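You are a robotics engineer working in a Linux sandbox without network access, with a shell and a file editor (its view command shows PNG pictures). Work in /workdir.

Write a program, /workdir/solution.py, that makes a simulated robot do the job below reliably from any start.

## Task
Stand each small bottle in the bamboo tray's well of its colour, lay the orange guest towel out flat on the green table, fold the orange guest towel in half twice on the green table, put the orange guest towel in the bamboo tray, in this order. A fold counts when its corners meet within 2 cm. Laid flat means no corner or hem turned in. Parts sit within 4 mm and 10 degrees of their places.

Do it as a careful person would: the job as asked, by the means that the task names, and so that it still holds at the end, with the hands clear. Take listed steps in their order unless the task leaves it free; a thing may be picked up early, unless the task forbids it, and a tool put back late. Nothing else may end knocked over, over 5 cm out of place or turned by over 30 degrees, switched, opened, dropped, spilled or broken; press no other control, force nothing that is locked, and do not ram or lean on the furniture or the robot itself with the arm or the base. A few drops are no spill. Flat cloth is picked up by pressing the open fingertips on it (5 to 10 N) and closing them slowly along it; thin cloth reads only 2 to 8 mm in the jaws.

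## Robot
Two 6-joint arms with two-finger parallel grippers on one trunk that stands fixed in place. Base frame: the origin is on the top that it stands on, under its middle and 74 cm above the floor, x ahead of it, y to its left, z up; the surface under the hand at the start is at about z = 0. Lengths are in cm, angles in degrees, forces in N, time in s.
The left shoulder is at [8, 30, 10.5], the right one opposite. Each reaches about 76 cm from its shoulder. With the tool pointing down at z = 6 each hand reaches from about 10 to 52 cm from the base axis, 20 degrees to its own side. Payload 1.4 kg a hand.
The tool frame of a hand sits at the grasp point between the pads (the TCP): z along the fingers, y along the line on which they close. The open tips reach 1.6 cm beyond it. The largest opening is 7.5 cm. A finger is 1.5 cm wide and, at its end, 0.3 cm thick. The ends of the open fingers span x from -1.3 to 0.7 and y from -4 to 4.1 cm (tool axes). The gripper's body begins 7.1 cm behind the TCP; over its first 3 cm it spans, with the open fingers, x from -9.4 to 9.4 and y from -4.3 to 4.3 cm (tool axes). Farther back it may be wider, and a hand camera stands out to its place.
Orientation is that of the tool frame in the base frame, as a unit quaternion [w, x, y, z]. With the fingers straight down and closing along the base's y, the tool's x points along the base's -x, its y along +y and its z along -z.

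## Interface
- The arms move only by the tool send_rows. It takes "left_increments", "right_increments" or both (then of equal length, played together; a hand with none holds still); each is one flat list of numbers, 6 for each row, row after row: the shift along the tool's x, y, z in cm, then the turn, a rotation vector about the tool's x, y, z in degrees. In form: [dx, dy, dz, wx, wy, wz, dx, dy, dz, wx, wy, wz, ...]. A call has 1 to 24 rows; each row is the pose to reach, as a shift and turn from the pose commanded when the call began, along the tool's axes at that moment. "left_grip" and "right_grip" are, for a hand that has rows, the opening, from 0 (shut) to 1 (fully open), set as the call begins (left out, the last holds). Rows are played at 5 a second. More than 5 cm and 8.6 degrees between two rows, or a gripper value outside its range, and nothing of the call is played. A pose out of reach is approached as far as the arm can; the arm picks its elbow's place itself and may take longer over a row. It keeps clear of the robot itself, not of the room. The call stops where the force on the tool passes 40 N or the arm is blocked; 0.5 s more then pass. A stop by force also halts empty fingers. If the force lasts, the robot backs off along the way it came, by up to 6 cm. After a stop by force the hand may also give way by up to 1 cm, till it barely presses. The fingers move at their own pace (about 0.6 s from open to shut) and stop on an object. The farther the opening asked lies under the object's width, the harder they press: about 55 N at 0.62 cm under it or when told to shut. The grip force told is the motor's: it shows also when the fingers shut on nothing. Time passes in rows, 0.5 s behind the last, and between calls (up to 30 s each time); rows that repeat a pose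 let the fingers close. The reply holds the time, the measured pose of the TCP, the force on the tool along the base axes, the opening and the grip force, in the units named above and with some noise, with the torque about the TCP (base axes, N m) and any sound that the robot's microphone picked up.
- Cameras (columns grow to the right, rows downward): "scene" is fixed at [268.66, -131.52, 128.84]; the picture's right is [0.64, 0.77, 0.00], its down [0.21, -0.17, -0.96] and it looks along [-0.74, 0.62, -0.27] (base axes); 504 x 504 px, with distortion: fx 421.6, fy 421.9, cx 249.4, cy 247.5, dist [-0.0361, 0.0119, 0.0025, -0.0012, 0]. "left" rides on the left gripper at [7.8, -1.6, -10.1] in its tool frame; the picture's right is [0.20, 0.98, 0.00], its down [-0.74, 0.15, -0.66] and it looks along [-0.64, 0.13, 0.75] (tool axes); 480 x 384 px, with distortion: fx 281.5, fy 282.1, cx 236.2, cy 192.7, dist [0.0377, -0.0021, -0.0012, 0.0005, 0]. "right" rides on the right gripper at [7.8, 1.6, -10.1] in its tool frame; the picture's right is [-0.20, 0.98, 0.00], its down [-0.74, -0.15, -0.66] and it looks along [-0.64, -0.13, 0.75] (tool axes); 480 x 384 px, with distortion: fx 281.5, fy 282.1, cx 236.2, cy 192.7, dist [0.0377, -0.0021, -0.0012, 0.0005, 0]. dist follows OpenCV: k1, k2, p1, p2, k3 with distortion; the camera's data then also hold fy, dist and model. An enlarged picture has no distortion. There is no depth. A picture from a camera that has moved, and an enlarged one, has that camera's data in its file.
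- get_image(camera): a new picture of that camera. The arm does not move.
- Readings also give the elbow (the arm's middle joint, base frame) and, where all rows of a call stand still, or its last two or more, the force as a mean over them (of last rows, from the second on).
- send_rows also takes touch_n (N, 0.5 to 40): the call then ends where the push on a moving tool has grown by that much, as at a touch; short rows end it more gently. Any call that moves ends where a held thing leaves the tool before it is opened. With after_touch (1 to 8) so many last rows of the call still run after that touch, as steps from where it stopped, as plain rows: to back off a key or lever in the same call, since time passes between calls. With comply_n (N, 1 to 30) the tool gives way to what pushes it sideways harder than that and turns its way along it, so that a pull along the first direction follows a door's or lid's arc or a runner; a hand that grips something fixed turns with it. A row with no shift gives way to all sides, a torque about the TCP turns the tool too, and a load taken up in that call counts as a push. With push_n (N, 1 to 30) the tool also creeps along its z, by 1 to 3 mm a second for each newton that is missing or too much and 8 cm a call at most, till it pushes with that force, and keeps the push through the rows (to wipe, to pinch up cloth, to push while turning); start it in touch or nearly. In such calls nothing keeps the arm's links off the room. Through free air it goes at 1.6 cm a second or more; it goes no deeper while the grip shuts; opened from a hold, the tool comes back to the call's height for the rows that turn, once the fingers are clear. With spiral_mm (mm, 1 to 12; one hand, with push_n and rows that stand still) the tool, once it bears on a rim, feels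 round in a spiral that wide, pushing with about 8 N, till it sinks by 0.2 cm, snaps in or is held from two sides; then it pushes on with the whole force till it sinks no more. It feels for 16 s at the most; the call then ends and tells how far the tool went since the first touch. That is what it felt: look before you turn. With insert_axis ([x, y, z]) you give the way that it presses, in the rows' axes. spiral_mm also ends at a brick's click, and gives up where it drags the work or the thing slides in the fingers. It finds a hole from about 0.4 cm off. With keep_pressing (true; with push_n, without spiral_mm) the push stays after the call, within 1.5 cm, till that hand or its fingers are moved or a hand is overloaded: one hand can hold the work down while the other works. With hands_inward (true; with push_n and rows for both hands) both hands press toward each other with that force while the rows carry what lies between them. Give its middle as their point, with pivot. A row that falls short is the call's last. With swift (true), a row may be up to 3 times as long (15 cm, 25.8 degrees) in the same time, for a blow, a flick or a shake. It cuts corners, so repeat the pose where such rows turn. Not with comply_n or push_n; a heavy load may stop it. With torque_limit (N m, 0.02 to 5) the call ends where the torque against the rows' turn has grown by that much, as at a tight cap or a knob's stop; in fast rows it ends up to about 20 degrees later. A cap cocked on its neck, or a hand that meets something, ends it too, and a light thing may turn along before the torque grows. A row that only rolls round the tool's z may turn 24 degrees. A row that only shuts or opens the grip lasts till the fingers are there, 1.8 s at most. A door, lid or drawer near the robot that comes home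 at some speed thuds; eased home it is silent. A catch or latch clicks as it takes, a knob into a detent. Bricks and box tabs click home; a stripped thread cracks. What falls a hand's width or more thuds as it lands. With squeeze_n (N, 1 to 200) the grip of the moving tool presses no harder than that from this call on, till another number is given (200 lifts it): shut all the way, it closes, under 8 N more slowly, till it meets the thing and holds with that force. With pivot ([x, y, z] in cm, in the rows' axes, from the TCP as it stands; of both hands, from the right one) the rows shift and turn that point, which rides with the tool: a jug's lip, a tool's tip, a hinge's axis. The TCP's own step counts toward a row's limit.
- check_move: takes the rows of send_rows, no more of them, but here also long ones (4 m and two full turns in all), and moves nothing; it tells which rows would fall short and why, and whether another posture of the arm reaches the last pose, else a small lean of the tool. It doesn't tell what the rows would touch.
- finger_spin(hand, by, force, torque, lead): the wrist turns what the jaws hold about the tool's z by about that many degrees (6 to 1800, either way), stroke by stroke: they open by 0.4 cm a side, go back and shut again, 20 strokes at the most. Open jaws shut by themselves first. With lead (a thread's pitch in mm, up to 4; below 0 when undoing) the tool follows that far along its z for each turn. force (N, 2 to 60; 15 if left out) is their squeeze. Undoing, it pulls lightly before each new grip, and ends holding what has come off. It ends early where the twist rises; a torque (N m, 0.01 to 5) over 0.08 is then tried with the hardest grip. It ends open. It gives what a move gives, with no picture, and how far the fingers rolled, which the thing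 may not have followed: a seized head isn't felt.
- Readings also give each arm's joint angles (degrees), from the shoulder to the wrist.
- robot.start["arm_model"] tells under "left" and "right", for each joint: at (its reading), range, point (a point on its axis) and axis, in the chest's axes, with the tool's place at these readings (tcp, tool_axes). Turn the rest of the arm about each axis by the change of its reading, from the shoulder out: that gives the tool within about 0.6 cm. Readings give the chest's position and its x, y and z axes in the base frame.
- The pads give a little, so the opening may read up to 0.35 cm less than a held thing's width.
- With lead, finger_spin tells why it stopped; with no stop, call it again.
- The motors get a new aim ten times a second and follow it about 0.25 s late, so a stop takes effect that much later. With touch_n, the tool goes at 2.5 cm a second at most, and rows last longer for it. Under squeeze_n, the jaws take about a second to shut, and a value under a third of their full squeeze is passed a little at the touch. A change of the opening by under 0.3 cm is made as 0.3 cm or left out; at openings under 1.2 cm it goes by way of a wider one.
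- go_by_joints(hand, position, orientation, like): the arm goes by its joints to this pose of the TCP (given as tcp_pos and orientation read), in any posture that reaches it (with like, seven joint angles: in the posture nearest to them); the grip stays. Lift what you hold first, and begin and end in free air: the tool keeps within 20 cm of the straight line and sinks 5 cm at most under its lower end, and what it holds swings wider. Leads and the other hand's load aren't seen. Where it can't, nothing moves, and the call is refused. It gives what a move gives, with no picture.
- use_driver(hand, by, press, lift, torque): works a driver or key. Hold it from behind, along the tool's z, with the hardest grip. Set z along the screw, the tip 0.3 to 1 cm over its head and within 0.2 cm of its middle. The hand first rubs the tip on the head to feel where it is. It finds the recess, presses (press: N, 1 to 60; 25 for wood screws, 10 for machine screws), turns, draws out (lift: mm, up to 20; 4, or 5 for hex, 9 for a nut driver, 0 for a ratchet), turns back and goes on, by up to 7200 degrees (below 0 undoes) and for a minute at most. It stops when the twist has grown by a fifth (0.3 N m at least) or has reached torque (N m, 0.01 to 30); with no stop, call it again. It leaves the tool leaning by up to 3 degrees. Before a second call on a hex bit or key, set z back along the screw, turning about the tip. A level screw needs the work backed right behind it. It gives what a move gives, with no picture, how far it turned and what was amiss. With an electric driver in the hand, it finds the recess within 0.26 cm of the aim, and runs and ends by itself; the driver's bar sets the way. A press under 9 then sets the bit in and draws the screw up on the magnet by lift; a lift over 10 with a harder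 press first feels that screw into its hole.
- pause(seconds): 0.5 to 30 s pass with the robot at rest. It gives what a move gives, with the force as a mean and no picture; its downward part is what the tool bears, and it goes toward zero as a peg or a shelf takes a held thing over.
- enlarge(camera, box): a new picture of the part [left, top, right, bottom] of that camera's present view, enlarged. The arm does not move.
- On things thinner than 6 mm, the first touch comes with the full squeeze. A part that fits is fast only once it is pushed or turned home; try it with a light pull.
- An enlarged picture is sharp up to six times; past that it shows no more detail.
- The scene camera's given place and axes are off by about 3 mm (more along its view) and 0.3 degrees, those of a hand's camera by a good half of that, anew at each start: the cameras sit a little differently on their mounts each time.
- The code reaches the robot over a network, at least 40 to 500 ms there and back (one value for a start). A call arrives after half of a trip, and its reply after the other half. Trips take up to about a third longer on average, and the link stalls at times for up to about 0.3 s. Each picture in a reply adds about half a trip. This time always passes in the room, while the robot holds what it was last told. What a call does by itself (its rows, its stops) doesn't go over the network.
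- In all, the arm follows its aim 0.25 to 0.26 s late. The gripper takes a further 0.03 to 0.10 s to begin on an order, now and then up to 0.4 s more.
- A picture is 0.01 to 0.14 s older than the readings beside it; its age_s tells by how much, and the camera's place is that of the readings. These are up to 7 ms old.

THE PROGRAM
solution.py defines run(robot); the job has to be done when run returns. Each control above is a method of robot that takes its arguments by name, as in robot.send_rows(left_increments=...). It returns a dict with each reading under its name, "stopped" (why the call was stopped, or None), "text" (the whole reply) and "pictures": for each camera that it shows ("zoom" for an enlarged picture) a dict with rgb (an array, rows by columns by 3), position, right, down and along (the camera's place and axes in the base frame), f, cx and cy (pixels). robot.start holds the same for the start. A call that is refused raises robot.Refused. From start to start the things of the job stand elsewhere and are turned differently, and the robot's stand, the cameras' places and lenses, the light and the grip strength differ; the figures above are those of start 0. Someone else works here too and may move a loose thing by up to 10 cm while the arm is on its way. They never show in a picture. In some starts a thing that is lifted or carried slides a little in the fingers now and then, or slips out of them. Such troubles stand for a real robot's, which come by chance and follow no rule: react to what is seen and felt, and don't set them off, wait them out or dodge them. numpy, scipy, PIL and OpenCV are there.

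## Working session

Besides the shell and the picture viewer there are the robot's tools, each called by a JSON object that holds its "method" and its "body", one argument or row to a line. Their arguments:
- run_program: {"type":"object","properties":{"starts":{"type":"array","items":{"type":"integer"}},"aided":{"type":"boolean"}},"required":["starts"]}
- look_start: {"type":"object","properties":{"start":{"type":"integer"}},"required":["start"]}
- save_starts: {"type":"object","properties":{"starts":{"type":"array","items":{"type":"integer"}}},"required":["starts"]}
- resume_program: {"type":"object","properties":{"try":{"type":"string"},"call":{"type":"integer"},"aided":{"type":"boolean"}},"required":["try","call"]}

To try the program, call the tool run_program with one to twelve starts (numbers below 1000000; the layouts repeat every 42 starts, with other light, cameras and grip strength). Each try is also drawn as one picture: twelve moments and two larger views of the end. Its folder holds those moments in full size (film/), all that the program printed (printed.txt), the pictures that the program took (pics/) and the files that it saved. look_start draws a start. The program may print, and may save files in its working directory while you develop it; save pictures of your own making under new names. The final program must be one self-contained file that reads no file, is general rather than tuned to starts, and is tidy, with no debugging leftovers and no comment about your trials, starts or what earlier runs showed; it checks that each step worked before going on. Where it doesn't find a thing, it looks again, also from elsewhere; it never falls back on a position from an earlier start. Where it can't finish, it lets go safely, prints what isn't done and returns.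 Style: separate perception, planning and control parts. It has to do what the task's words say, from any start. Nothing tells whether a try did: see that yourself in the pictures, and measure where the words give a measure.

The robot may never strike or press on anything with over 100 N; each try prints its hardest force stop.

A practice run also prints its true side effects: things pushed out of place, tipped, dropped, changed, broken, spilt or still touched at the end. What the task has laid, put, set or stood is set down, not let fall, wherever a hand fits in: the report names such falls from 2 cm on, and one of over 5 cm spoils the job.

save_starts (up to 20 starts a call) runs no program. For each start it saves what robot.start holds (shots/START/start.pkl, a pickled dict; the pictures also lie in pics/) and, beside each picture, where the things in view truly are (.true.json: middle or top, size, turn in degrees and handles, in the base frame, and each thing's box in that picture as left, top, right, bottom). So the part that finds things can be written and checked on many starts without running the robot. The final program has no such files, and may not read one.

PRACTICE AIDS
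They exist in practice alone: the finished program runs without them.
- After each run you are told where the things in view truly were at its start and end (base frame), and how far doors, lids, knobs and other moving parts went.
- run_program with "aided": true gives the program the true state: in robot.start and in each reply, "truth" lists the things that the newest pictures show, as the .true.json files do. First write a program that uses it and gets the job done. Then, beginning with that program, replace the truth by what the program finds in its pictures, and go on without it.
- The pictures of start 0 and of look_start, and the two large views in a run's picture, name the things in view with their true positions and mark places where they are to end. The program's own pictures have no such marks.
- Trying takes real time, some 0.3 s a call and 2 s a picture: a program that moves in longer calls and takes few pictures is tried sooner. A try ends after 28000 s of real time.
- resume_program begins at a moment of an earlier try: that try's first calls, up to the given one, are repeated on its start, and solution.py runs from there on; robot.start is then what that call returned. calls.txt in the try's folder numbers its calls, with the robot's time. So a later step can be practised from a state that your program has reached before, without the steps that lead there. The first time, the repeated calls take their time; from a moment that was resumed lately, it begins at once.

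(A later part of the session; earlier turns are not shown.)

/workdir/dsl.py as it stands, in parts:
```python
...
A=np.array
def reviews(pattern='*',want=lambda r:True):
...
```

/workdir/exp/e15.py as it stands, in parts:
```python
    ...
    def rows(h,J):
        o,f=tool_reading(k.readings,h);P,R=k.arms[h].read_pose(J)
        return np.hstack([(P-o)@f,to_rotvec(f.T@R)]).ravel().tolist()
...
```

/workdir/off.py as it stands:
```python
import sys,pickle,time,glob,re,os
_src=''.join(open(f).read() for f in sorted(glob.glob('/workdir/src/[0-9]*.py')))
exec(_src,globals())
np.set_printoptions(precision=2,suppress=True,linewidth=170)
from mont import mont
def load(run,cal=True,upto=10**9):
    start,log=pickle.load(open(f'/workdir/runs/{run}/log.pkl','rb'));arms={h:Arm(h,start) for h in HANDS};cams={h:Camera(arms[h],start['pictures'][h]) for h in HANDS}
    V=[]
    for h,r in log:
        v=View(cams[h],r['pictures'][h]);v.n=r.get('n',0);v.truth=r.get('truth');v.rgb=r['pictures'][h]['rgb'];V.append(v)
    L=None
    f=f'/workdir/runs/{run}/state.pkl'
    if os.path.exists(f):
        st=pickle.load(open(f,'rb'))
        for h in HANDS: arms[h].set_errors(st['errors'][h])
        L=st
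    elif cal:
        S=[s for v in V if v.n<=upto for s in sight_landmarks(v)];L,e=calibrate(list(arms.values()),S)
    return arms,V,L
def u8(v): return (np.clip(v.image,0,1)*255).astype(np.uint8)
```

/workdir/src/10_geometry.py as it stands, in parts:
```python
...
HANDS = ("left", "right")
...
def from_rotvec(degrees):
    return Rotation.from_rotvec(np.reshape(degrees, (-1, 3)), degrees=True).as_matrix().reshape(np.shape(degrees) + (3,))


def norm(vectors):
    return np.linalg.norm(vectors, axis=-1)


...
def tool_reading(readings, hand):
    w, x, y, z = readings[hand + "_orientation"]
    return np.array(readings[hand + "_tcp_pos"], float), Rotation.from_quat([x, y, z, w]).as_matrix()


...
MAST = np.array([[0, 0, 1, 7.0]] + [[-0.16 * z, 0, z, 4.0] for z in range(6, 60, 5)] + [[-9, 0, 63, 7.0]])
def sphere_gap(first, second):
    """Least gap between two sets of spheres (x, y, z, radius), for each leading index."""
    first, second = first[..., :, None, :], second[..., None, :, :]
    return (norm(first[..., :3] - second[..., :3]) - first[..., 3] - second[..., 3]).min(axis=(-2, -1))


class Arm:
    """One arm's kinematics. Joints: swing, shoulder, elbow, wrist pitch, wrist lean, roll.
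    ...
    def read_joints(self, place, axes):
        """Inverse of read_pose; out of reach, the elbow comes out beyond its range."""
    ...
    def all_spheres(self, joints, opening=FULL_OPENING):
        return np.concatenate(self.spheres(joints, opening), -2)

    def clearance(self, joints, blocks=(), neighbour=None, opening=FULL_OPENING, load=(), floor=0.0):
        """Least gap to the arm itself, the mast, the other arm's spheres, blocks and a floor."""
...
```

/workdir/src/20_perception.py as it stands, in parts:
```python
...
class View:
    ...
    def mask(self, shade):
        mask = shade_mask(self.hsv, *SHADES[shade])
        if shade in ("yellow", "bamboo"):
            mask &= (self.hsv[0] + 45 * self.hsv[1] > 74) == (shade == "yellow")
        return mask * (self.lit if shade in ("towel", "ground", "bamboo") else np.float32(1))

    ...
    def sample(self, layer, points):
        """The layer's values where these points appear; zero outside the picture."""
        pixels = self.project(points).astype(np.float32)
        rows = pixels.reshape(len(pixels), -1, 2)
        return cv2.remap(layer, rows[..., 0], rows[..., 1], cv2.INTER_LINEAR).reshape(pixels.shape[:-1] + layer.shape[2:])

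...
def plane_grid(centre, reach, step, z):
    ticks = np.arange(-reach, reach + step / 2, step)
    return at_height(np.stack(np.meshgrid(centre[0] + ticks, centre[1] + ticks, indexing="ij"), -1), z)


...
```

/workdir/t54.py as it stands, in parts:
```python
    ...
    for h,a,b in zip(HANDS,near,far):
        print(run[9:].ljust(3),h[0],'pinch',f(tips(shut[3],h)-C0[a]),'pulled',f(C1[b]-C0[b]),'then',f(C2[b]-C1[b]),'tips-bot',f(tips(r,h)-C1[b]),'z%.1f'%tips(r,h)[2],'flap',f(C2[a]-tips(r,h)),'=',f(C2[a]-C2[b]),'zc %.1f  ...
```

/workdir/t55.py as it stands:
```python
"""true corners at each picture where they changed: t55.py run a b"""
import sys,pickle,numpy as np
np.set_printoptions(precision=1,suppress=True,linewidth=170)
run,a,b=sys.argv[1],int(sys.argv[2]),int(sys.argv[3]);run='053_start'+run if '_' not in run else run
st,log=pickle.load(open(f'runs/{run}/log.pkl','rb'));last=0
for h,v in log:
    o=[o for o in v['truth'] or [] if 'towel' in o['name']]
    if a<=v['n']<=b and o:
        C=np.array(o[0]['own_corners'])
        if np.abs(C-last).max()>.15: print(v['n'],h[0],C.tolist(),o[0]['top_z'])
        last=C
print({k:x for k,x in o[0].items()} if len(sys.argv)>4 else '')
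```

View /workdir/view/m.png

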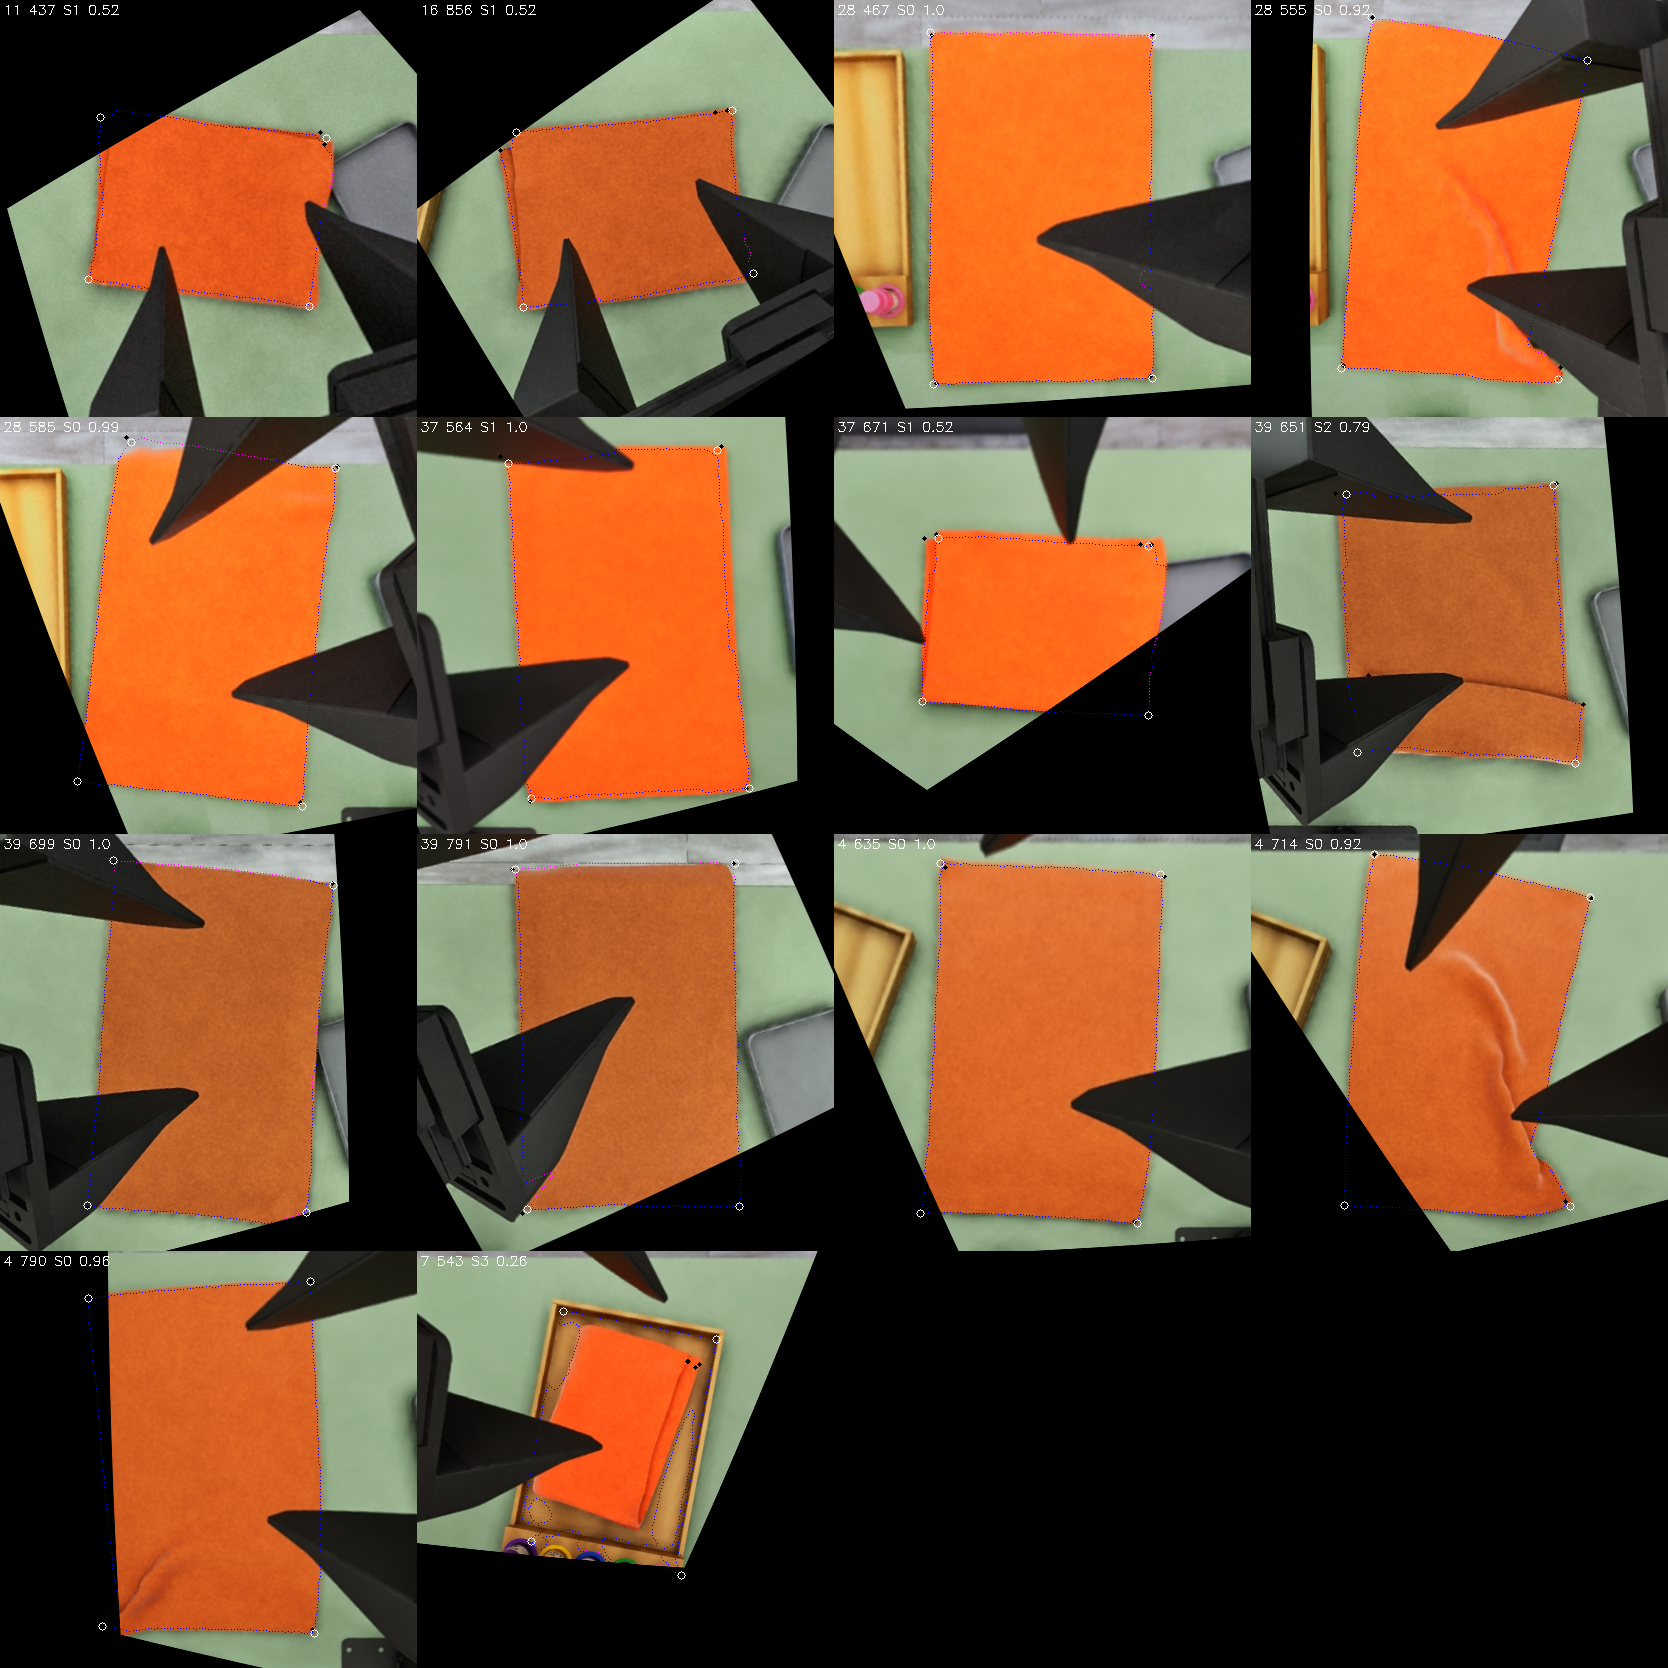

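```bash
cd /workdir && python3 t55.py 7 499 545 x; for s in 0 4 28 7 22 39 37 11; do echo "== $s"; grep -E "S[123]>|fold" runs/053_start$s/printed.txt | cut -c1-220; done
```

```text
503 l [[45.0, -20.6, 0.3], [45.2, -21.8, 0.7], [46.0, -22.2, 1.3], [44.8, -20.9, 2.1]] 3.9
530 l [[49.3, 13.5, 0.9], [48.5, 12.7, 1.4], [48.9, 12.1, 2.0], [49.2, 13.7, 2.8]] 4.3
{'name': 'orange guest towel', 'centre': [41.2, 22.2, 1.8], 'corners': [[33.4, 31.9, 1.7], [28.5, 19.5, 0.9], [48.9, 12.1, 2.0], [52.7, 26.6, 1.0]], 'top_z': 4.3, 'own_corners': [[49.3, 13.5, 0.9], [48.5, 12.7, 1.4], [48.9, 12.1, 2.0], [49.2, 13.7, 2.8]], 'lies_open': 0.26}
== 0
  fold pull 9 [-0.1 -0.2][-0.1  0.3]w 0.26 0.26 [-9.  -0.4][-7.9 -0.9] n435 t890 S1>2 0.52 sz [21.  28.5] rag 0.9 at [38. -6.] 0 err [ 2. -2.] 3 off (-0.0 -1.3) (0.9 -1.7) d 1.9
[0. 0.]w 0.67  n457 t932 S2>2 0.52 sz [21.3 28.7] rag 0.7 at [30. -3.] 26 err [-0.  0.] 1 off (-0.2 -1.3) (0.7 -1.5) d 1.6
  fold pull 0 [ 0.  -0.1][0. 0.]w 0.43 0.46 [-0.4  0.3][-0.1 -0.2] n492 t994 S2>3 0.28 sz [22.1 14.5] rag 0.7 at [ 34. -10.] 25 err [ 0. -0.] -1 off (-0.2 -1.2) (0.4 -1.4) (0.4 0.5) d 1.8
[-0.1  0.2]w 0.84  n527 t1065 S3>4 0.26 sz [22.  14.7] rag 0.6 at [36. 32.] 13 err [-0.  1.] -10 off (-0.4 -1.0) (0.3 -1.2) (-0.6 0.2) d 1.7
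== 4
  fold pull 9 [-0.2 -0.2][0.1 0.2]w 0.27 0.24 [-9.2  0.1][-8.  -0.3] n895 t1873 S1>2 0.53 sz [21.4 29.1] rag 0.9 at [37. -6.] -2 err [ 1. -1.] 1 off (0.5 -1.5) (0.8 -1.7) d 1.8
[0. 0.]w 0.75  n917 t1916 S2>2 0.52 sz [20.6 28.5] rag 0.8 at [30. -5.] 26 err [ 0. -0.] 1 off (0.4 -1.4) (0.7 -1.6) d 1.7
  fold pull 0 [-0.6 -0.3][0. 0.]w 0.44 0.44 [-0.6  0.1][-0.5  0. ] n953 t1989 S2>3 0.28 sz [22.  14.1] rag 0.3 at [ 33. -11.] 25 err [-0.  0.] -1 off (0.3 -1.5) (0.5 -1.7) (-0.0 0.2) d 2.0
[-0.1  0.2]w 0.82  n988 t2060 S3>4 0.26 sz [21.8 14.2] rag 0.4 at [36. 28.] -27 err [0. 1.] -7 off (0.1 -1.1) (0.4 -1.4) (0.1 0.4) d 1.8
== 28
  fold pull 6 [ 0.1 -0.1][0.6 0.1]w 0.23 0.26 [-6.2  0.5][-4.4 -0.3] n696 t1428 S1>2 0.52 sz [21.2 28.1] rag 0.4 at [38. -5.] 3 err [ 1. -2.] 7 off (-0.3 -1.4) (0.1 -1.5) d 1.5
[0.5 0.1]w 0.49  n718 t1473 S2>2 0.51 sz [21.  27.6] rag 0.7 at [33. -5.] 24 err [-1.  1.] 0 off (-0.5 -1.3) (0.3 -1.5) d 1.5
  fold pull 0 [0.  0.5][0. 0.]w 0.43 0.35 [ 0.3 -0.1][ 0.3 -0.5] n758 t1551 S2>3 0.28 sz [21.5 14.5] rag 0.5 at [ 37. -12.] 19 err [ 1. -1.] -6 off (-0.3 -1.3) (-0.4 -1.9) (-0.6 0.5) d 2.4
[0.1 0.3]w 0.81  n796 t1630 S3>4 0.26 sz [29.2 18.5] rag 2.8 at [36. 24.] 6 err [-1. -1.] 4 off (-0.4 -1.0) (-0.3 -1.5) (-0.4 0.5) d 2.0
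== 7
  fold pull 12 [ 0.3 -0.3][0.4 0.1]w 0.23 0.23 [-12.6  -1.1][-12.8  -1.9] n445 t965 S1>2 0.52 sz [21.3 28.1] rag 1.2 at [ 34. -12.] -6 err [-1. -3.] -2 off (-0.1 -1.2) (1.3 -1.6) d 2.0
[0. 0.]w 0.7  n467 t1011 S2>2 0.52 sz [21.3 27.8] rag 0.9 at [ 29. -13.] 21 err [-1.  1.] 1 off (-0.2 -1.1) (0.9 -1.3) d 1.6
  fold pull 0 [0.  0.2][0. 0.]w 0.43 0.43 [0.2 0.4][ 0.7 -0.6] n499 t1072 S2>3 0.28 sz [22.  14.8] rag 0.4 at [ 33. -20.] 23 err [ 1. -1.] 2 off (-0.3 -1.2) (0.3 -1.9) (-0.3 -0.2) d 1.9
[0.1 0.3]w 0.86  n543 t1164 S3>0 0.26 sz [29.4 19.3] rag 4.4 at [39. 22.] -10 err [-1. -1.] 2 off (-0.7 -0.9) (-0.2 -1.4) (-0.1 0.2) d 1.6
== 22
  fold pull 14 [ 0.3 -0.3][ 0.2 -0.1]w 0.31 0.26 [-15.3  -0.7][-15.1  -1.3] n666 t1263 S1>2 0.52 sz [22.1 28.4] rag 1.1 at [ 34. -11.] -1 err [-1. -2.] -1 off (0.5 -1.5) (1.6 -1.5) d 2.2
[0. 0.]w 0.55  n688 t1303 S2>2 0.53 sz [21.8 27.6] rag 1.4 at [ 30. -11.] 21 err [-0.  0.] -1 off (0.5 -1.5) (1.9 -1.6) d 2.4
  fold pull 0 [0.2 0.1][0. 0.]w 0.48 0.81 [0.5 0.6][ 0.5 -0.1] n731 t1374 S2>3 0.28 sz [21.2 14.1] rag 1.2 at [ 33. -18.] 21 err [ 0. -1.] -0 off (0.3 -3.5) (0.5 -1.3) (-1.4 -2.5) d 3.5
[0. 0.]w 1.14  n766 t1441 S3>4 0.27 sz [22.4 13.7] rag 1.2 at [40. 23.] -22 err [1. 1.] -5 off (0.8 -2.5) (0.4 -0.8) (-0.9 -1.5) d 2.6
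== 39
  fold pull 15 [-0.5  0.3][-0.5 -0.2]w 0.28 0.26 [-17.5   1.5][-17.6   0.4] n542 t1051 S1>2 0.52 sz [21.5 27.8] rag 0.4 at [32. 15.] 1 err [-2.  1.] -1 off (1.3 -0.7) (0.4 -1.4) d 1.5
[0. 0.]w 0.7  n574 t1104 S2>2 0.51 sz [21.1 27.3] rag 0.7 at [28. 13.] 27 err [-1. -0.] -0 off (1.4 -0.6) (-0.2 -1.3) d 1.5
  fold pull 0 Trying again: the right arm was stopped on its way.
 n594 t1136 S2>2 0.51 sz [21.1 26.9] rag 0.9 at [28. 13.] 26 err [-0.  7.] -1 off (0.1 27.6) (1.4 -0.6) (-0.1 26.2) d 28.1
  fold pull 0 Trying again: the right arm was stopped on its way.
 n613 t1173 S2>2 0.51 sz [21.  27.5] rag 1.1 at [28. 13.] 26 err [0. 7.] -0 off (0.1 27.6) (1.4 -0.6) (-0.1 26.2) d 28.1
  c3+1 c1+1 [-0.7  0.8][0.5 0.4]w 0.52 0.28 span 24.5 n651 t1247 S2>0 0.79 sz [34.1 27.2] rag 1.5 at [36. 15.] 2 err [-2.  2.] 2 off (-0.3 27.6) (-27.7 -2.5) (-23.1 24.2) d 40.7
  fold pull 15 [-0.4  0.1][-0.3 -0.1]w 0.31 0.24 [-16.7   2. ][-15.9   1.1] n854 t1619 S1>2 0.52 sz [21.  27.3] rag 0.9 at [33. 13.] 1 err [-1.  1.] 0 off (0.7 -1.4) (-0.0 -2.2) d 2.2
== 37
  fold pull 11 [-0.3 -0.3][-0.5  0.6]w 0.35 0.0 Trying again: the pinch did not take the towel.
 n564 t1271 S1>0 1.0 sz [42.2 26.8] rag 0.9 at [35.  9.] 4 err [-1.  0.] -0 off (42.8 0.0) (-43.4 -0.6) d 27.6
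  fold pull 8 [-0.1  0.2][-0.3  0.4]w 0.27 0.24 [-8.8  1.4][-6.3  1.2] n671 t1516 S1>0 0.52 sz [20.8 27.4] rag 2.2 at [40.  3.] -3 err [ 1. -1.] 3 off (0.1 -1.4) (0.7 -1.5) d 1.6
== 11
  fold pull 8 [-0.1 -0.2][-0.2  0.9]w 0.25 0.28 [-8.1  1.7][-7.9  1. ] n437 t826 S1>0 0.52 sz [20.7 28.1] rag 1.3 at [40.  6.] -6 err [1. 0.] 1 off (-1.4 -0.6) (1.0 -1.4) d 1.7
```

```bash
cd /workdir && cat tr.py; python3 tr.py 053_start39 574 582 | cut -c1-260; python3 tr.py 053_start37 830 873 | cut -c1-260 | tail -32; cat sim.py t40.py
```

```text
from off import *
run=sys.argv[1];a,b=int(sys.argv[2]),int(sys.argv[3])
start,log=pickle.load(open(f'runs/{run}/log.pkl','rb'));arms={h:Arm(h,start) for h in HANDS};st=pickle.load(open(f'runs/{run}/state.pkl','rb'))
for h in HANDS:arms[h].set_errors(st['errors'][h])
for n,name,k,r in pickle.load(open(f'runs/{run}/trace.pkl','rb')):
    if a<=n<=b:
        o={x:y for x,y in k.items() if 'incr' not in x}
        for h in HANDS:
            if h+'_increments' in k:
                q=arms[h].read_joints(*tool_reading(r,h));p,R=arms[h].pose(q)
                print(n,h[0],f"rows {len(k[h+'_increments'])//6}",'p',p.round(2),'q',q.round(0).astype(int),'F',np.round(r.get(h+'_mean force') or r[h+'_wrist_force'],1),'w',r[h+'_width'],{x.replace('left_','').replace('right_',''):np.round(y,2).tolist() for x,y in o.items()} or '',(r['stopped'] or '')[25:70])
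574 l rows 11 p [27.74 39.32 17.92] q [25 -5 95 80  0  0] F [-0.9  0.4 -1.3] w 7.5 {'grip': 1.0} 
576 r rows 22 p [16.73 18.31 11.22] q [ 84  46  43  75 -31 -56] F [0.3 0.8 1.3] w 4.1 {'grip': 0.55} 
577 r rows 3 p [16.71 18.39 11.25] q [ 84  46  43  75 -31 -56] F [ 0.  -2.5 -1.6] w 4.1 {'grip': 0.55} 
578 l rows 3 p [27.72 39.62 18.1 ] q [25 -5 95 80  0  0] F [-1.1 -0.4 -0.9] w 7.5 {'grip': 1.0} 
579 r rows 3 p [16.72 18.42 11.37] q [ 84  47  42  75 -31 -56] F [0.8 2.8 1.4] w 4.1  
580 r rows 21 p [ 27.51 -40.27  18.56] q [-25  -5  95  80   0   0] F [ 1.1 -0.1  1.1] w 7.5 {'grip': 1.0} 
581 r rows 3 p [ 27.65 -40.08  18.44] q [-25  -5  95  80   0   0] F [ 1.1 -0.6  1.6] w 7.5 {'grip': 1.0} 
582 l rows 13 p [31.21  9.37 24.25] q [-16  -5  95  73 -36  94] F [2.9 0.5 1.7] w 7.5 {'grip': 1.0} 
848 l rows 3 p [48.58 20.29 43.66] q [-22   9  43  61   6 -74] F [ 1.8 -3.1  2.3] w 0.43  
848 r rows 3 p [48.58 -6.78 43.75] q [34 18 41 52 -6 53] F [0.4 2.7 0.7] w 0.35  
849 l rows 2 p [48.58 20.29 43.65] q [-22   9  43  62   6 -74] F [ 1.1 -2.4  2. ] w 0.43  
849 r rows 2 p [48.58 -6.78 43.74] q [34 18 41 52 -6 53] F [0.6 2.3 0.6] w 0.35  
850 l rows 4 p [48.6  20.62 44.08] q [-21   9  42  62   5 -74] F [-0.6 -4.1 -2.2] w 0.41  
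850 r rows 4 p [48.48 -6.98 43.38] q [33 16 44 51 -4 53] F [2.1 5.6 1.9] w 0.35  
851 l rows 2 p [48.6  20.62 44.08] q [-21   9  42  62   5 -74] F [-1.2 -3.9 -2.2] w 0.41  
851 r rows 2 p [48.48 -6.98 43.37] q [33 16 44 51 -4 53] F [1.2 4.8 1.4] w 0.35  
852 l rows 9 p [58.55 20.55 43.45] q [-17  20  40  43   4 -78] F [-3.4 -1.8 -4.8] w 0.41  
852 r rows 9 p [58.4  -6.92 43.05] q [28 28 41 31 -5 57] F [-2.6  2.9 -3.7] w 0.35  
853 l rows 4 p [58.54 20.55 43.47] q [-17  20  40  44   4 -78] F [-1.8 -3.  -2.3] w 0.41  
853 r rows 4 p [58.42 -6.96 43.05] q [28 28 41 31 -5 57] F [-1.8  3.1 -1.5] w 0.35  
854 l rows 15 p [31.22 19.79 29.63] q [-37 -14  81  79   8 -59] F [ 0.9 -0.3  1.2] w 0.41  
854 r rows 15 p [31.98 -6.11 29.93] q [50  5 64 80 -8 51] F [-0.3 -0.7 -1.6] w 0.38  
855 l rows 15 p [24.69 19.88  2.92] q [-39  -8 133  49  -4 -57] F [-0.1 -1.4  4.5] w 0.38  
855 r rows 15 p [24.87 -5.58  2.82] q [ 56  16 108  54   0  44] F [-0.4 -1.4  9. ] w 0.35  
856 l rows 3 p [24.48 19.94  2.86] q [-38  -8 133  50  -5 -57] F [-1.9  0.2  2.8] w 3.59 {'grip': 0.48} 
856 r rows 3 p [25.17 -5.44  2.84] q [ 56  17 108  53  -1  45] F [1.4 1.5 7.9] w 3.54 {'grip': 0.48} 
857 l rows 7 p [23.02 20.11 12.84] q [-40 -15 115  74  -5 -55] F [ 0.5  0.4 -0.8] w 3.59  
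857 r rows 7 p [23.31 -5.9  12.79] q [58 11 92 77  0 43] F [-0.8  0.5 -0.7] w 3.56  
858 r rows 20 p [ 27.83 -40.36  18.46] q [-24  -5  96  80   0  -1] F [ 0.2 -0.9  0.7] w 7.45 {'grip': 1.0} 
859 l rows 14 p [24.75 14.19 18.83] q [-24  -6  98  78 -24  12] F [-1.  -0.3 -0.3] w 7.48 {'grip': 1.0} 
860 l rows 14 p [35.98 11.87 28.09] q [ -7   4  80  81 -43  82] F [-1.6 -0.1 -0.8] w 7.48 {'grip': 1.0} 
861 l rows 1 p [35.98 11.87 28.11] q [ -7   4  80  81 -43  81] F [-1.4 -0.6 -0.7] w 7.48  
863 l rows 8 p [50.18 17.19 23.94] q [ -7  22  56  79 -12 109] F [-4.8  0.3 -3.3] w 7.48 {'grip': 1.0} 
864 l rows 1 p [50.18 17.16 23.95] q [ -7  23  55  79 -12 109] F [-0.5  0.4  0.1] w 7.48  
866 l rows 11 p [ 35.73 -11.32  17.13] q [-41  44  44  77 -34  88] F [ 2.5 -1.5  1.8] w 7.48 {'grip': 1.0} 
867 l rows 1 p [ 35.72 -11.31  17.1 ] q [-41  44  43  77 -34  88] F [ 0.8 -0.7  0.7] w 7.48  
869 l rows 6 p [36.47 -7.4  18.58] q [-37  38  50  82 -34 104] F [ 3.7 -2.5  1.9] w 7.48 {'grip': 1.0} 
870 l rows 1 p [36.47 -7.37 18.54] q [-37  38  50  82 -34 104] F [ 1.8 -1.3  0.4] w 7.48  
872 l rows 16 p [27.63 39.71 18.59] q [25 -4 93 82  1  0] F [2.1 0.5 1.7] w 7.48 {'grip': 1.0} 
873 r rows 17 p [17.62 -5.33 11.27] q [ 66   7 100  71  -4  11] F [0.  0.3 0.2] w 3.56 {'grip': 0.48} 
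"""offline scene from the true layout"""
from fake import *
import lay
def fake_scene(n):
    L=lay.layout(n);cells=MAP_CELLS[...,:2]
    def box(c,w,l,yaw):
        q=np.abs(Site(A(c[:2],float),yaw).local(cells));return (q[...,0]<w/2)&(q[...,1]<l/2)
    top=box(L['table'],69,119,0);b,g=L['bam'],L['grey']
    stuff=box(b['centre'],*b['size'][:2],b['yaw'])|box(g['centre'],*g['size'][:2],g['yaw'])|box((6,30),7,20,0)|box((6,-30),7,20,0)|(norm(cells)<7)
    T=TableMap.__new__(TableMap);T.room=distance_from(~top|stuff);T.inside=distance_from(~top);T.clutter=Block(TRAY_TOP,distance_from(top&stuff))
    al=direction(b['yaw']-90);al*=np.sign(al[0]);tr=Tray.__new__(Tray);tr.along=al;tr.centre=A(b['centre'][:2]);tr.bed=tr.centre+BED_OFFSET*al;tr.block=Block(TRAY_TOP,tr.side_distance);tr.walls=Block(TRAY_TOP, lambda points: np.maximum(tr.side_distance(points), -tr.bed_distance(points)))
    tr.wells={c:at_height(tr.centre-14*al+across(al)*4.1*(i-2),2.6) for i,c in enumerate(COLOURS)}
    k=Fake();sc=Scene(k);sc.table,sc.tray=T,tr;sc.bottles={c:Bottle(at_height(w,.6),UP) for c,w in tr.wells.items()};sc.mask=top*1+stuff;sc.find_tray=lambda:0
    return k,sc
def canvas(sc,title=''):
    im=np.ascontiguousarray(A([[40,40,40],[150,175,140],[200,140,60]],np.uint8)[sc.mask][::-1,::-1][:,25:-45]);im=cv2.resize(im,None,fx=1.2,fy=1.2)
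    cv2.putText(im,title,(2,12),0,.42,(255,255,255),1);return im
def px(P): P=A(P);return np.round(np.stack([(344-25-(P[...,1]+84)*2)*1.2,(149-(P[...,0]+6)*2)*1.2],-1)).astype(np.int32)
def poly(im,P,col,closed=False): cv2.polylines(im,[px(P)],closed,col,1)
def outline(S,size): return S.point(A([1,1,-1,-1])*size[0]/2,A([1,-1,-1,1])*size[1]/2)
from sim import *
class FW(TowelWork):
    def shift_seen(s,hand,point,guess=np.zeros(2),reach=2): return guess
    def sheet(s): return s.S
    def take(s,grips,exact=True):
        super().take(grips,exact);s.note+=' ['+' '.join('%s%d/%d'%(h[0],*np.round([y[0],norm(y[1:])])) for h in grips for y in [yaw_and_slant(s.skills.pose(h)[1])])
    def carry(s,ways,*a,**k):
        super().carry(ways,*a,**k)
        for h,p in s.skills.log[-1].items(): poly(s.im,fingertips(*s.skills.arms[h].pose(p)),(0,0,255) if h=='left' else (0,0,0))
    def let_go(s,away):
        s.note+=' >'+'/'.join('%d'%norm(yaw_and_slant(s.skills.pose(h)[1])[1:]) for h in s.held)+']';super().let_go(away)
for n in eval(sys.argv[1]):
    t=time.time();k,sc=fake_scene(n);W=FW(k,sc);S=W.site=plan_site(k.arms.values(),sc.table);W.note=f'{n} {S.centre} {S.yaw}'
    W.S=ideal_sheet(S.centre,S.yaw,SHEET_SIZES[1]);W.im=canvas(sc,W.note);stage=1
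    try:
        for i in range(5):
            poly(W.im,outline(W.S,W.S.size),[0,(255,60,0),(255,255,0),(255,255,255)][stage],True)
            [0,W.halve,W.quarter,W.stow][stage]();W.S=W.expected[0];W.note+=f' {W.S.centre.round()} {W.S.yaw:.0f}'
            for h in HANDS: k.q[h]=parked(h)
            k.w=dict.fromkeys(HANDS,.4)
            if stage==3: break
            stage={2:2,4:3}[W.expected[1]]
    except Setback as e: W.note+=f' FAIL{stage} {e}'
    print(W.note,f'{time.time()-t:.0f}s',flush=True);cv2.imwrite(f'view/L{n:02d}.png',W.im[...,::-1])
```

```bash
cd /workdir && cat fake.py; cat > t57.py <<'EOF'
from dsl import *
start,log=pickle.load(open('runs/053_start39/log.pkl','rb'));T={t[0]:t for t in pickle.load(open('runs/053_start39/trace.pkl','rb'))}
arms={h:Arm(h,start) for h in HANDS}
for n in (576,577):
    p0,R0=tool_reading(T[n-1][3] if n-1 in T else T[n-2][3],'right');rows=A(T[n][2]['right_increments']).reshape(-1,6)
    goal=p0+R0@rows[-1,:3],R0@from_rotvec(rows[-1,3:]);q=arms['right'].read_joints(*goal);now=arms['right'].read_joints(*tool_reading(T[n][3],'right'))
    print(n,goal[0],q,'now',now,T[n][3]['stopped'],T[n][3]['right_joint angles'])
    L=arms['left'].all_spheres(arms['left'].read_joints(*tool_reading(T[n][3],'left')))
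    for x in (q,now):
        S=arms['right'].all_spheres(x,4.1);G=norm(S[:,None,:3]-L[:,:3])-S[:,None,3]-L[:,3];i=np.unravel_index(G.argmin(),G.shape);print('  to left',G.min(),i,'mast',sphere_gap(S[5:],MAST),arms['right'].clearance(x,neighbour=L,opening=4.1))
EOF
python3 t57.py; grep -n "^ *57[5-8]" runs/053_start39/calls.txt | cut -c1-400
```

```text
"""kinematic stand-in for the robot, to test plans offline"""
from off import *
A=np.array
class Fake(Skills):
    def __init__(s,n=1):
        class R: pass
        r=R();r.start=pickle.load(open(f'/workdir/shots/{n}/start.pkl','rb'));super().__init__(r)
        s.q={h:PARKED+[25*SIDE[h],0,0,0,0,0] for h in HANDS};s.w=dict.fromkeys(HANDS,.4);s.log=[]
    def joints(s,h): return s.q[h]
    def width(s,h): return s.w[h]
    def follow(s,paths,pace=0,grips=None,**o):
        for h,p in paths.items(): s.q[h]=p[-1]
        s.log.append(paths);return True
    def play(s,rows,grips=None,**o): return s.follow(rows)
class NoScene:
    def blocks(s): return []
def rect(S,a,l,sa,sl):
    return Corner(S.point(a,l)[:2],A([-sa*direction(S.yaw),-sl*across(direction(S.yaw))]),A([30,28.]),0)
def rep(k,W,tag):
    P=k.log[-1];g=min(k.arms[h].clearance(P[h],[],k.arms[OTHER[h]].all_spheres(P[OTHER[h]] if OTHER[h] in P else k.q[OTHER[h]],3.6),3.6,floor=-1.5).min() for h in P)
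    print(tag,f'gap {g:.1f}',*(f'{h[0]} m {Arm.joint_margin(P[h]).min():.0f} dq {np.abs(np.diff(P[h],axis=0)).max():.0f} q {P[h][-1].round().astype(int)} ys {yaw_and_slant(k.pose(h)[1]).round().astype(int)}' for h in P))
_pc=plan_carrying
import builtins
def plan_carrying_dbg(arms,starts,tips,yaws,gaps):
    P=_pc(arms,starts,tips,yaws,gaps);G=gaps(P)
    for i in range(0,len(P),2): print(tips[i,:,2].round(),P[i].round().astype(int).tolist(),G[i].round(1))
    return P
def dbg(): _pc.__globals__["plan_carrying"]=plan_carrying_dbg
576 [13.32 20.31 11.56] [ 88.16  48.98  38.91  75.81 -32.21 -57.93] now [ 84.    46.34  42.94  74.69 -30.92 -55.6 ] None [84.0, 46.3, 0.0, 43.0, 74.7, 120.9, 55.7]
  to left -1.9778726622630272 (np.int64(15), np.int64(7)) mast 1.4956845228495101 -2.977872662263027
  to left 0.5812778111370651 (np.int64(15), np.int64(7)) mast 3.5986453393716307 -0.4187221888629349
577 [13.32 20.31 11.56] [ 88.16  48.98  38.91  75.81 -32.21 -57.93] now [ 84.06  46.47  42.65  74.75 -31.02 -55.74] None [84.0, 46.5, 0.0, 42.6, 74.8, 120.9, 55.7]
  to left -1.9778726622630272 (np.int64(15), np.int64(7)) mast 1.4956845228495101 -2.977872662263027
  to left 0.5110756135626868 (np.int64(15), np.int64(7)) mast 3.5473726921507396 -0.4889243864373132
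575:575 1104.5 s enlarge
576:576 1110.5 s send_rows
577:577 1111.3 s send_rows
578:578 1112.5 s send_rows
```

```bash
cd /workdir && sed -i "s/print(run\[9:\].ljust(3),h\[0\],/print(run[9:].ljust(3),h[0],a,b,'z0 %.1f %.1f'%(C0[a,2],C0[b,2]),/" t54.py && python3 t54.py 0:435 4:895 28:696 7:445 22:666 39:542 39:854 37:671 11:437 16:856
```

```text
0   l 2 3 z0 0.6 1.5 pinch (  1.2 -1.0) pulled ( -8.8 -1.1) then ( -0.0  0.1) tips-bot ( -0.7 -2.1) z1.4 flap (  1.7  0.5) = (  1.0 -1.6) zc 1.7 1.4 at [48.  8.]
0   r 1 0 z0 1.1 0.3 pinch (  1.1  1.0) pulled ( -7.9 -0.9) then (  0.8  0.1) tips-bot ( -1.5 -0.5) z1.6 flap (  2.3 -0.7) = (  0.1 -1.3) zc 1.1 0.3 at [ 49. -19.]
4   l 2 3 z0 0.4 1.2 pinch (  1.2 -0.8) pulled ( -9.1 -0.6) then (  0.1  0.0) tips-bot ( -1.1 -2.3) z1.3 flap (  2.0  0.6) = (  0.8 -1.7) zc 1.4 0.9 at [48.  8.]
4   r 1 0 z0 1.4 0.3 pinch (  0.9  1.6) pulled ( -7.9 -0.4) then (  0.0  0.0) tips-bot ( -1.2 -0.5) z1.5 flap (  1.7 -1.0) = (  0.5 -1.5) zc 1.0 0.3 at [ 47. -19.]
28  l 2 3 z0 0.5 -1.0 pinch (  1.0 -1.2) pulled ( -6.7 -0.0) then ( -0.0  0.1) tips-bot ( -1.2 -2.3) z1.5 flap (  1.5  0.9) = (  0.3 -1.5) zc 0.9 0.3 at [48. 10.]
28  r 1 0 z0 1.7 0.1 pinch (  0.7  0.7) pulled ( -4.3  0.1) then (  0.6  0.1) tips-bot ( -1.3 -0.9) z1.3 flap (  1.8 -0.4) = ( -0.1 -1.4) zc 1.0 0.3 at [ 50. -17.]
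7   l 2 3 z0 0.6 1.1 pinch (  1.0 -0.9) pulled (-13.1 -2.5) then (  0.0  0.0) tips-bot ( -0.7 -2.0) z1.6 flap (  1.9  0.4) = (  1.2 -1.6) zc 1.6 1.1 at [45.  2.]
7   r 1 0 z0 1.2 0.3 pinch (  0.2  1.2) pulled (-13.1 -2.3) then ( -0.0  0.3) tips-bot ( -1.8  0.1) z1.5 flap (  1.7 -1.0) = ( -0.1 -1.2) zc 0.7 0.3 at [ 44. -25.]
22  l 2 3 z0 0.3 1.1 pinch (  1.5 -0.9) pulled (-15.9 -1.0) then ( -0.1  0.0) tips-bot ( -0.7 -2.3) z1.4 flap (  2.2  0.8) = (  1.6 -1.5) zc 1.8 0.8 at [44.  3.]
22  r 1 0 z0 1.3 0.5 pinch (  0.1  1.7) pulled (-15.3 -0.8) then (  0.0  0.1) tips-bot ( -1.5 -0.2) z1.6 flap (  2.0 -1.2) = (  0.5 -1.5) zc 1.1 0.3 at [ 45. -24.]
39  l 3 2 z0 0.3 0.3 pinch (  0.6 -1.8) pulled (-17.4  1.5) then (  0.0  0.1) tips-bot ( -1.3 -2.3) z1.9 flap (  1.6  0.9) = (  0.3 -1.4) zc 2.3 0.3 at [42. 30.]
39  r 0 1 z0 0.9 -0.4 pinch (  1.3  1.0) pulled (-17.7  1.7) then ( -0.0 -0.1) tips-bot ( -1.4 -0.4) z1.4 flap (  2.7 -0.5) = (  1.3 -0.8) zc 0.9 0.3 at [42.  2.]
39  l 3 2 z0 0.3 -1.0 pinch (  0.6 -1.6) pulled (-16.9  1.9) then (  0.0  0.0) tips-bot ( -1.3 -2.9) z1.6 flap (  1.3  0.7) = ( -0.0 -2.2) zc 2.3 0.3 at [43. 29.]
39  r 0 1 z0 0.8 -0.3 pinch (  1.2  0.6) pulled (-16.1  2.1) then (  0.2  0.1) tips-bot ( -1.2 -0.7) z1.5 flap (  2.1 -0.7) = (  0.7 -1.4) zc 0.8 0.3 at [44.  2.]
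37  l 2 3 z0 0.3 0.3 pinch (  1.0 -1.3) pulled ( -8.8 -0.1) then ( -0.0  0.1) tips-bot ( -1.4 -2.1) z1.4 flap (  2.2  0.8) = (  0.7 -1.4) zc 1.1 0.4 at [51. 18.]
37  r 1 0 z0 1.3 0.3 pinch (  0.8  1.0) pulled ( -6.4  0.6) then (  0.1  0.1) tips-bot ( -1.5 -0.6) z1.7 flap (  1.8 -0.7) = (  0.1 -1.4) zc 1.6 0.3 at [50. -9.]
11  l 2 3 z0 0.3 1.5 pinch (  1.4 -1.3) pulled ( -8.8  0.5) then (  0.2  0.0) tips-bot ( -0.6 -2.3) z1.4 flap (  1.9  1.0) = (  1.1 -1.4) zc 1.5 1.2 at [52. 19.]
11  r 1 0 z0 1.0 0.4 pinch (  1.1  1.0) pulled ( -6.3  0.9) then ( -0.1 -0.2) tips-bot ( -2.8 -0.7) z1.7 flap (  1.3 -0.2) = ( -1.4 -0.7) zc 2.5 0.4 at [50. -9.]
16  l 2 3 z0 0.9 1.7 pinch (  1.0 -0.9) pulled (-13.7 -0.4) then (  0.0  0.2) tips-bot ( -0.5 -2.3) z1.5 flap (  2.4  1.1) = (  1.9 -1.4) zc 1.3 1.4 at [45. 22.]
16  r 1 0 z0 1.0 0.3 pinch (  1.1  1.1) pulled (-11.7  0.1) then (  0.7  0.1) tips-bot ( -1.6 -1.1) z1.5 flap (  2.4 -0.4) = (  0.2 -1.6) zc 1.3 0.3 at [50. -4.]
```

```bash
cd /workdir && cat > t58.py <<'EOF'
from dsl import *
for r in reviews('053*',lambda r:r['was']==3):
    Q=A(r['truth']['corners'])[:,:2];c=Q.mean(0);poly=Q.astype(np.float32)
    g=plane_grid(c,20,.2,1.5);d=A([cv2.pointPolygonTest(poly,p,True) for p in g[...,:2].reshape(-1,2).tolist()]).reshape(g.shape[:2])
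    for v in r['V']:
        H=np.stack([v.sample(np.ascontiguousarray(x),g) for x in v.hsv],-1);lit=v.sample(v.lit,g)>.99;m=v.sample(v.mask('towel'),g)>.99
        a=H[lit&(d>2.5)];b=H[lit&(d<-3.5)&m]
        f=lambda X:' '.join(str(np.percentile(X[:,i],[2,50,98]).round(2 if i else 0)) for i in range(3)) if len(X)>20 else '-'
        print(r['run'][9:],v.n,'towel',f(a),'| false',len(b),f(b))
for r in reviews('053*',lambda r:r['was']==0 and r['now']==1):
    c=r['C'].mean(0);g=plane_grid(c,12,.2,.3)
    for v in r['V'][:2]:
        H=np.stack([v.sample(np.ascontiguousarray(x),g) for x in v.hsv],-1);a=H[v.sample(v.lit,g)>.99]
        print(r['run'][9:],v.n,' '.join(str(np.percentile(a[:,i],[2,50,98]).round(2 if i else 0)) for i in range(3)))
EOF
python3 t58.py
```

```text
Traceback (most recent call last):
  File "/workdir/t58.py", line 9, in <module>
    print(r['run'][9:],v.n,'towel',f(a),'| false',len(b),f(b))
                       ^^^
AttributeError: 'View' object has no attribute 'n'
```

```bash
cd /workdir && sed -i 's/,v\.n,/,/' t58.py && python3 t58.py
```

```text
0 towel [19. 21. 21.] [0.82 0.83 0.85] [0.81 0.84 0.87] | false 104 [28. 30. 31.] [0.61 0.85 0.9 ] [0.21 0.31 0.5 ]
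0 towel [19. 20. 21.] [0.83 0.84 0.85] [0.83 0.84 0.86] | false 33 [ 8. 23. 30.] [0.48 0.52 0.57] [0.33 0.62 0.68]
22 towel [19. 21. 22.] [0.79 0.82 0.84] [0.67 0.73 0.77] | false 2 -
22 towel [19. 22. 23.] [0.66 0.8  0.82] [0.71 0.75 0.8 ] | false 5 -
28 towel [13. 15. 18.] [0.92 0.94 0.95] [1.35 1.38 1.41] | false 1302 [18. 24. 30.] [0.6  0.85 0.98] [0.46 0.7  0.86]
28 towel [15. 17. 19.] [0.89 0.93 0.94] [1.22 1.34 1.36] | false 563 [16. 26. 30.] [0.6  0.81 0.96] [0.54 0.71 0.83]
28 towel [15. 16. 18.] [0.87 0.93 0.94] [1.21 1.33 1.34] | false 962 [19. 26. 30.] [0.63 0.8  0.93] [0.5  0.71 0.83]
4 towel [19. 20. 21.] [0.82 0.84 0.85] [0.79 0.81 0.84] | false 119 [29. 30. 31.] [0.79 0.84 0.89] [0.25 0.32 0.39]
4 towel [20. 21. 22.] [0.8  0.82 0.83] [0.8  0.83 0.85] | false 9 -
7 towel [15. 16. 18.] [0.88 0.9  0.91] [0.99 1.02 1.03] | false 932 [23. 29. 31.] [0.63 0.72 0.94] [0.31 0.56 0.71]
7 towel [16. 18. 20.] [0.84 0.88 0.89] [0.98 1.01 1.02] | false 465 [19. 27. 31.] [0.6  0.81 0.95] [0.28 0.46 0.77]
7 towel [18. 20. 21.] [0.8  0.84 0.86] [0.94 0.96 0.97] | false 692 [26. 30. 31.] [0.57 0.65 0.76] [0.45 0.62 0.74]
7 towel [18. 21. 23.] [0.79 0.84 0.87] [0.9  0.92 0.93] | false 769 [26. 29. 31.] [0.58 0.66 0.85] [0.41 0.61 0.73]
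7 towel [17. 19. 22.] [0.81 0.86 0.88] [0.87 0.9  0.92] | false 1247 [19. 29. 31.] [0.59 0.69 0.88] [0.33 0.59 0.72]
0 [20. 21. 21.] [0.81 0.83 0.85] [0.77 0.8  0.84]
0 [19. 20. 21.] [0.82 0.84 0.86] [0.84 0.89 0.95]
11 [17. 18. 19.] [0.85 0.87 0.89] [0.91 0.96 0.99]
11 [17. 18. 19.] [0.85 0.86 0.88] [0.89 0.95 0.98]
16 [20. 20. 21.] [0.79 0.81 0.83] [0.79 0.83 0.87]
16 [19. 20. 21.] [0.81 0.82 0.84] [0.8  0.85 0.91]
22 [21. 22. 23.] [0.78 0.79 0.81] [0.76 0.79 0.83]
22 [21. 22. 22.] [0.79 0.8  0.81] [0.74 0.76 0.79]
28 [17. 19. 20.] [0.89 0.9  0.91] [1.16 1.18 1.21]
28 [16. 18. 19.] [0.91 0.92 0.93] [1.15 1.22 1.24]
37 [16. 17. 18.] [0.9  0.91 0.92] [1.22 1.24 1.25]
37 [15. 16. 17.] [0.9  0.92 0.93] [1.18 1.21 1.23]
37 [16. 16. 17.] [0.9  0.91 0.92] [1.21 1.23 1.24]
37 [16. 17. 18.] [0.9  0.91 0.92] [1.17 1.21 1.22]
39 [22. 23. 24.] [0.74 0.77 0.78] [0.71 0.74 0.77]
39 [22. 23. 24.] [0.76 0.78 0.79] [0.7  0.74 0.78]
39 [22. 23. 24.] [0.76 0.77 0.79] [0.7  0.74 0.78]
39 [22. 23. 23.] [0.71 0.76 0.78] [0.72 0.75 0.78]
4 [21. 21. 22.] [0.8  0.82 0.83] [0.82 0.84 0.88]
4 [21. 21. 22.] [0.81 0.82 0.83] [0.82 0.84 0.86]
7 [19. 20. 21.] [0.83 0.85 0.86] [0.87 0.89 0.91]
7 [19. 19. 20.] [0.83 0.85 0.86] [0.88 0.91 0.93]
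```

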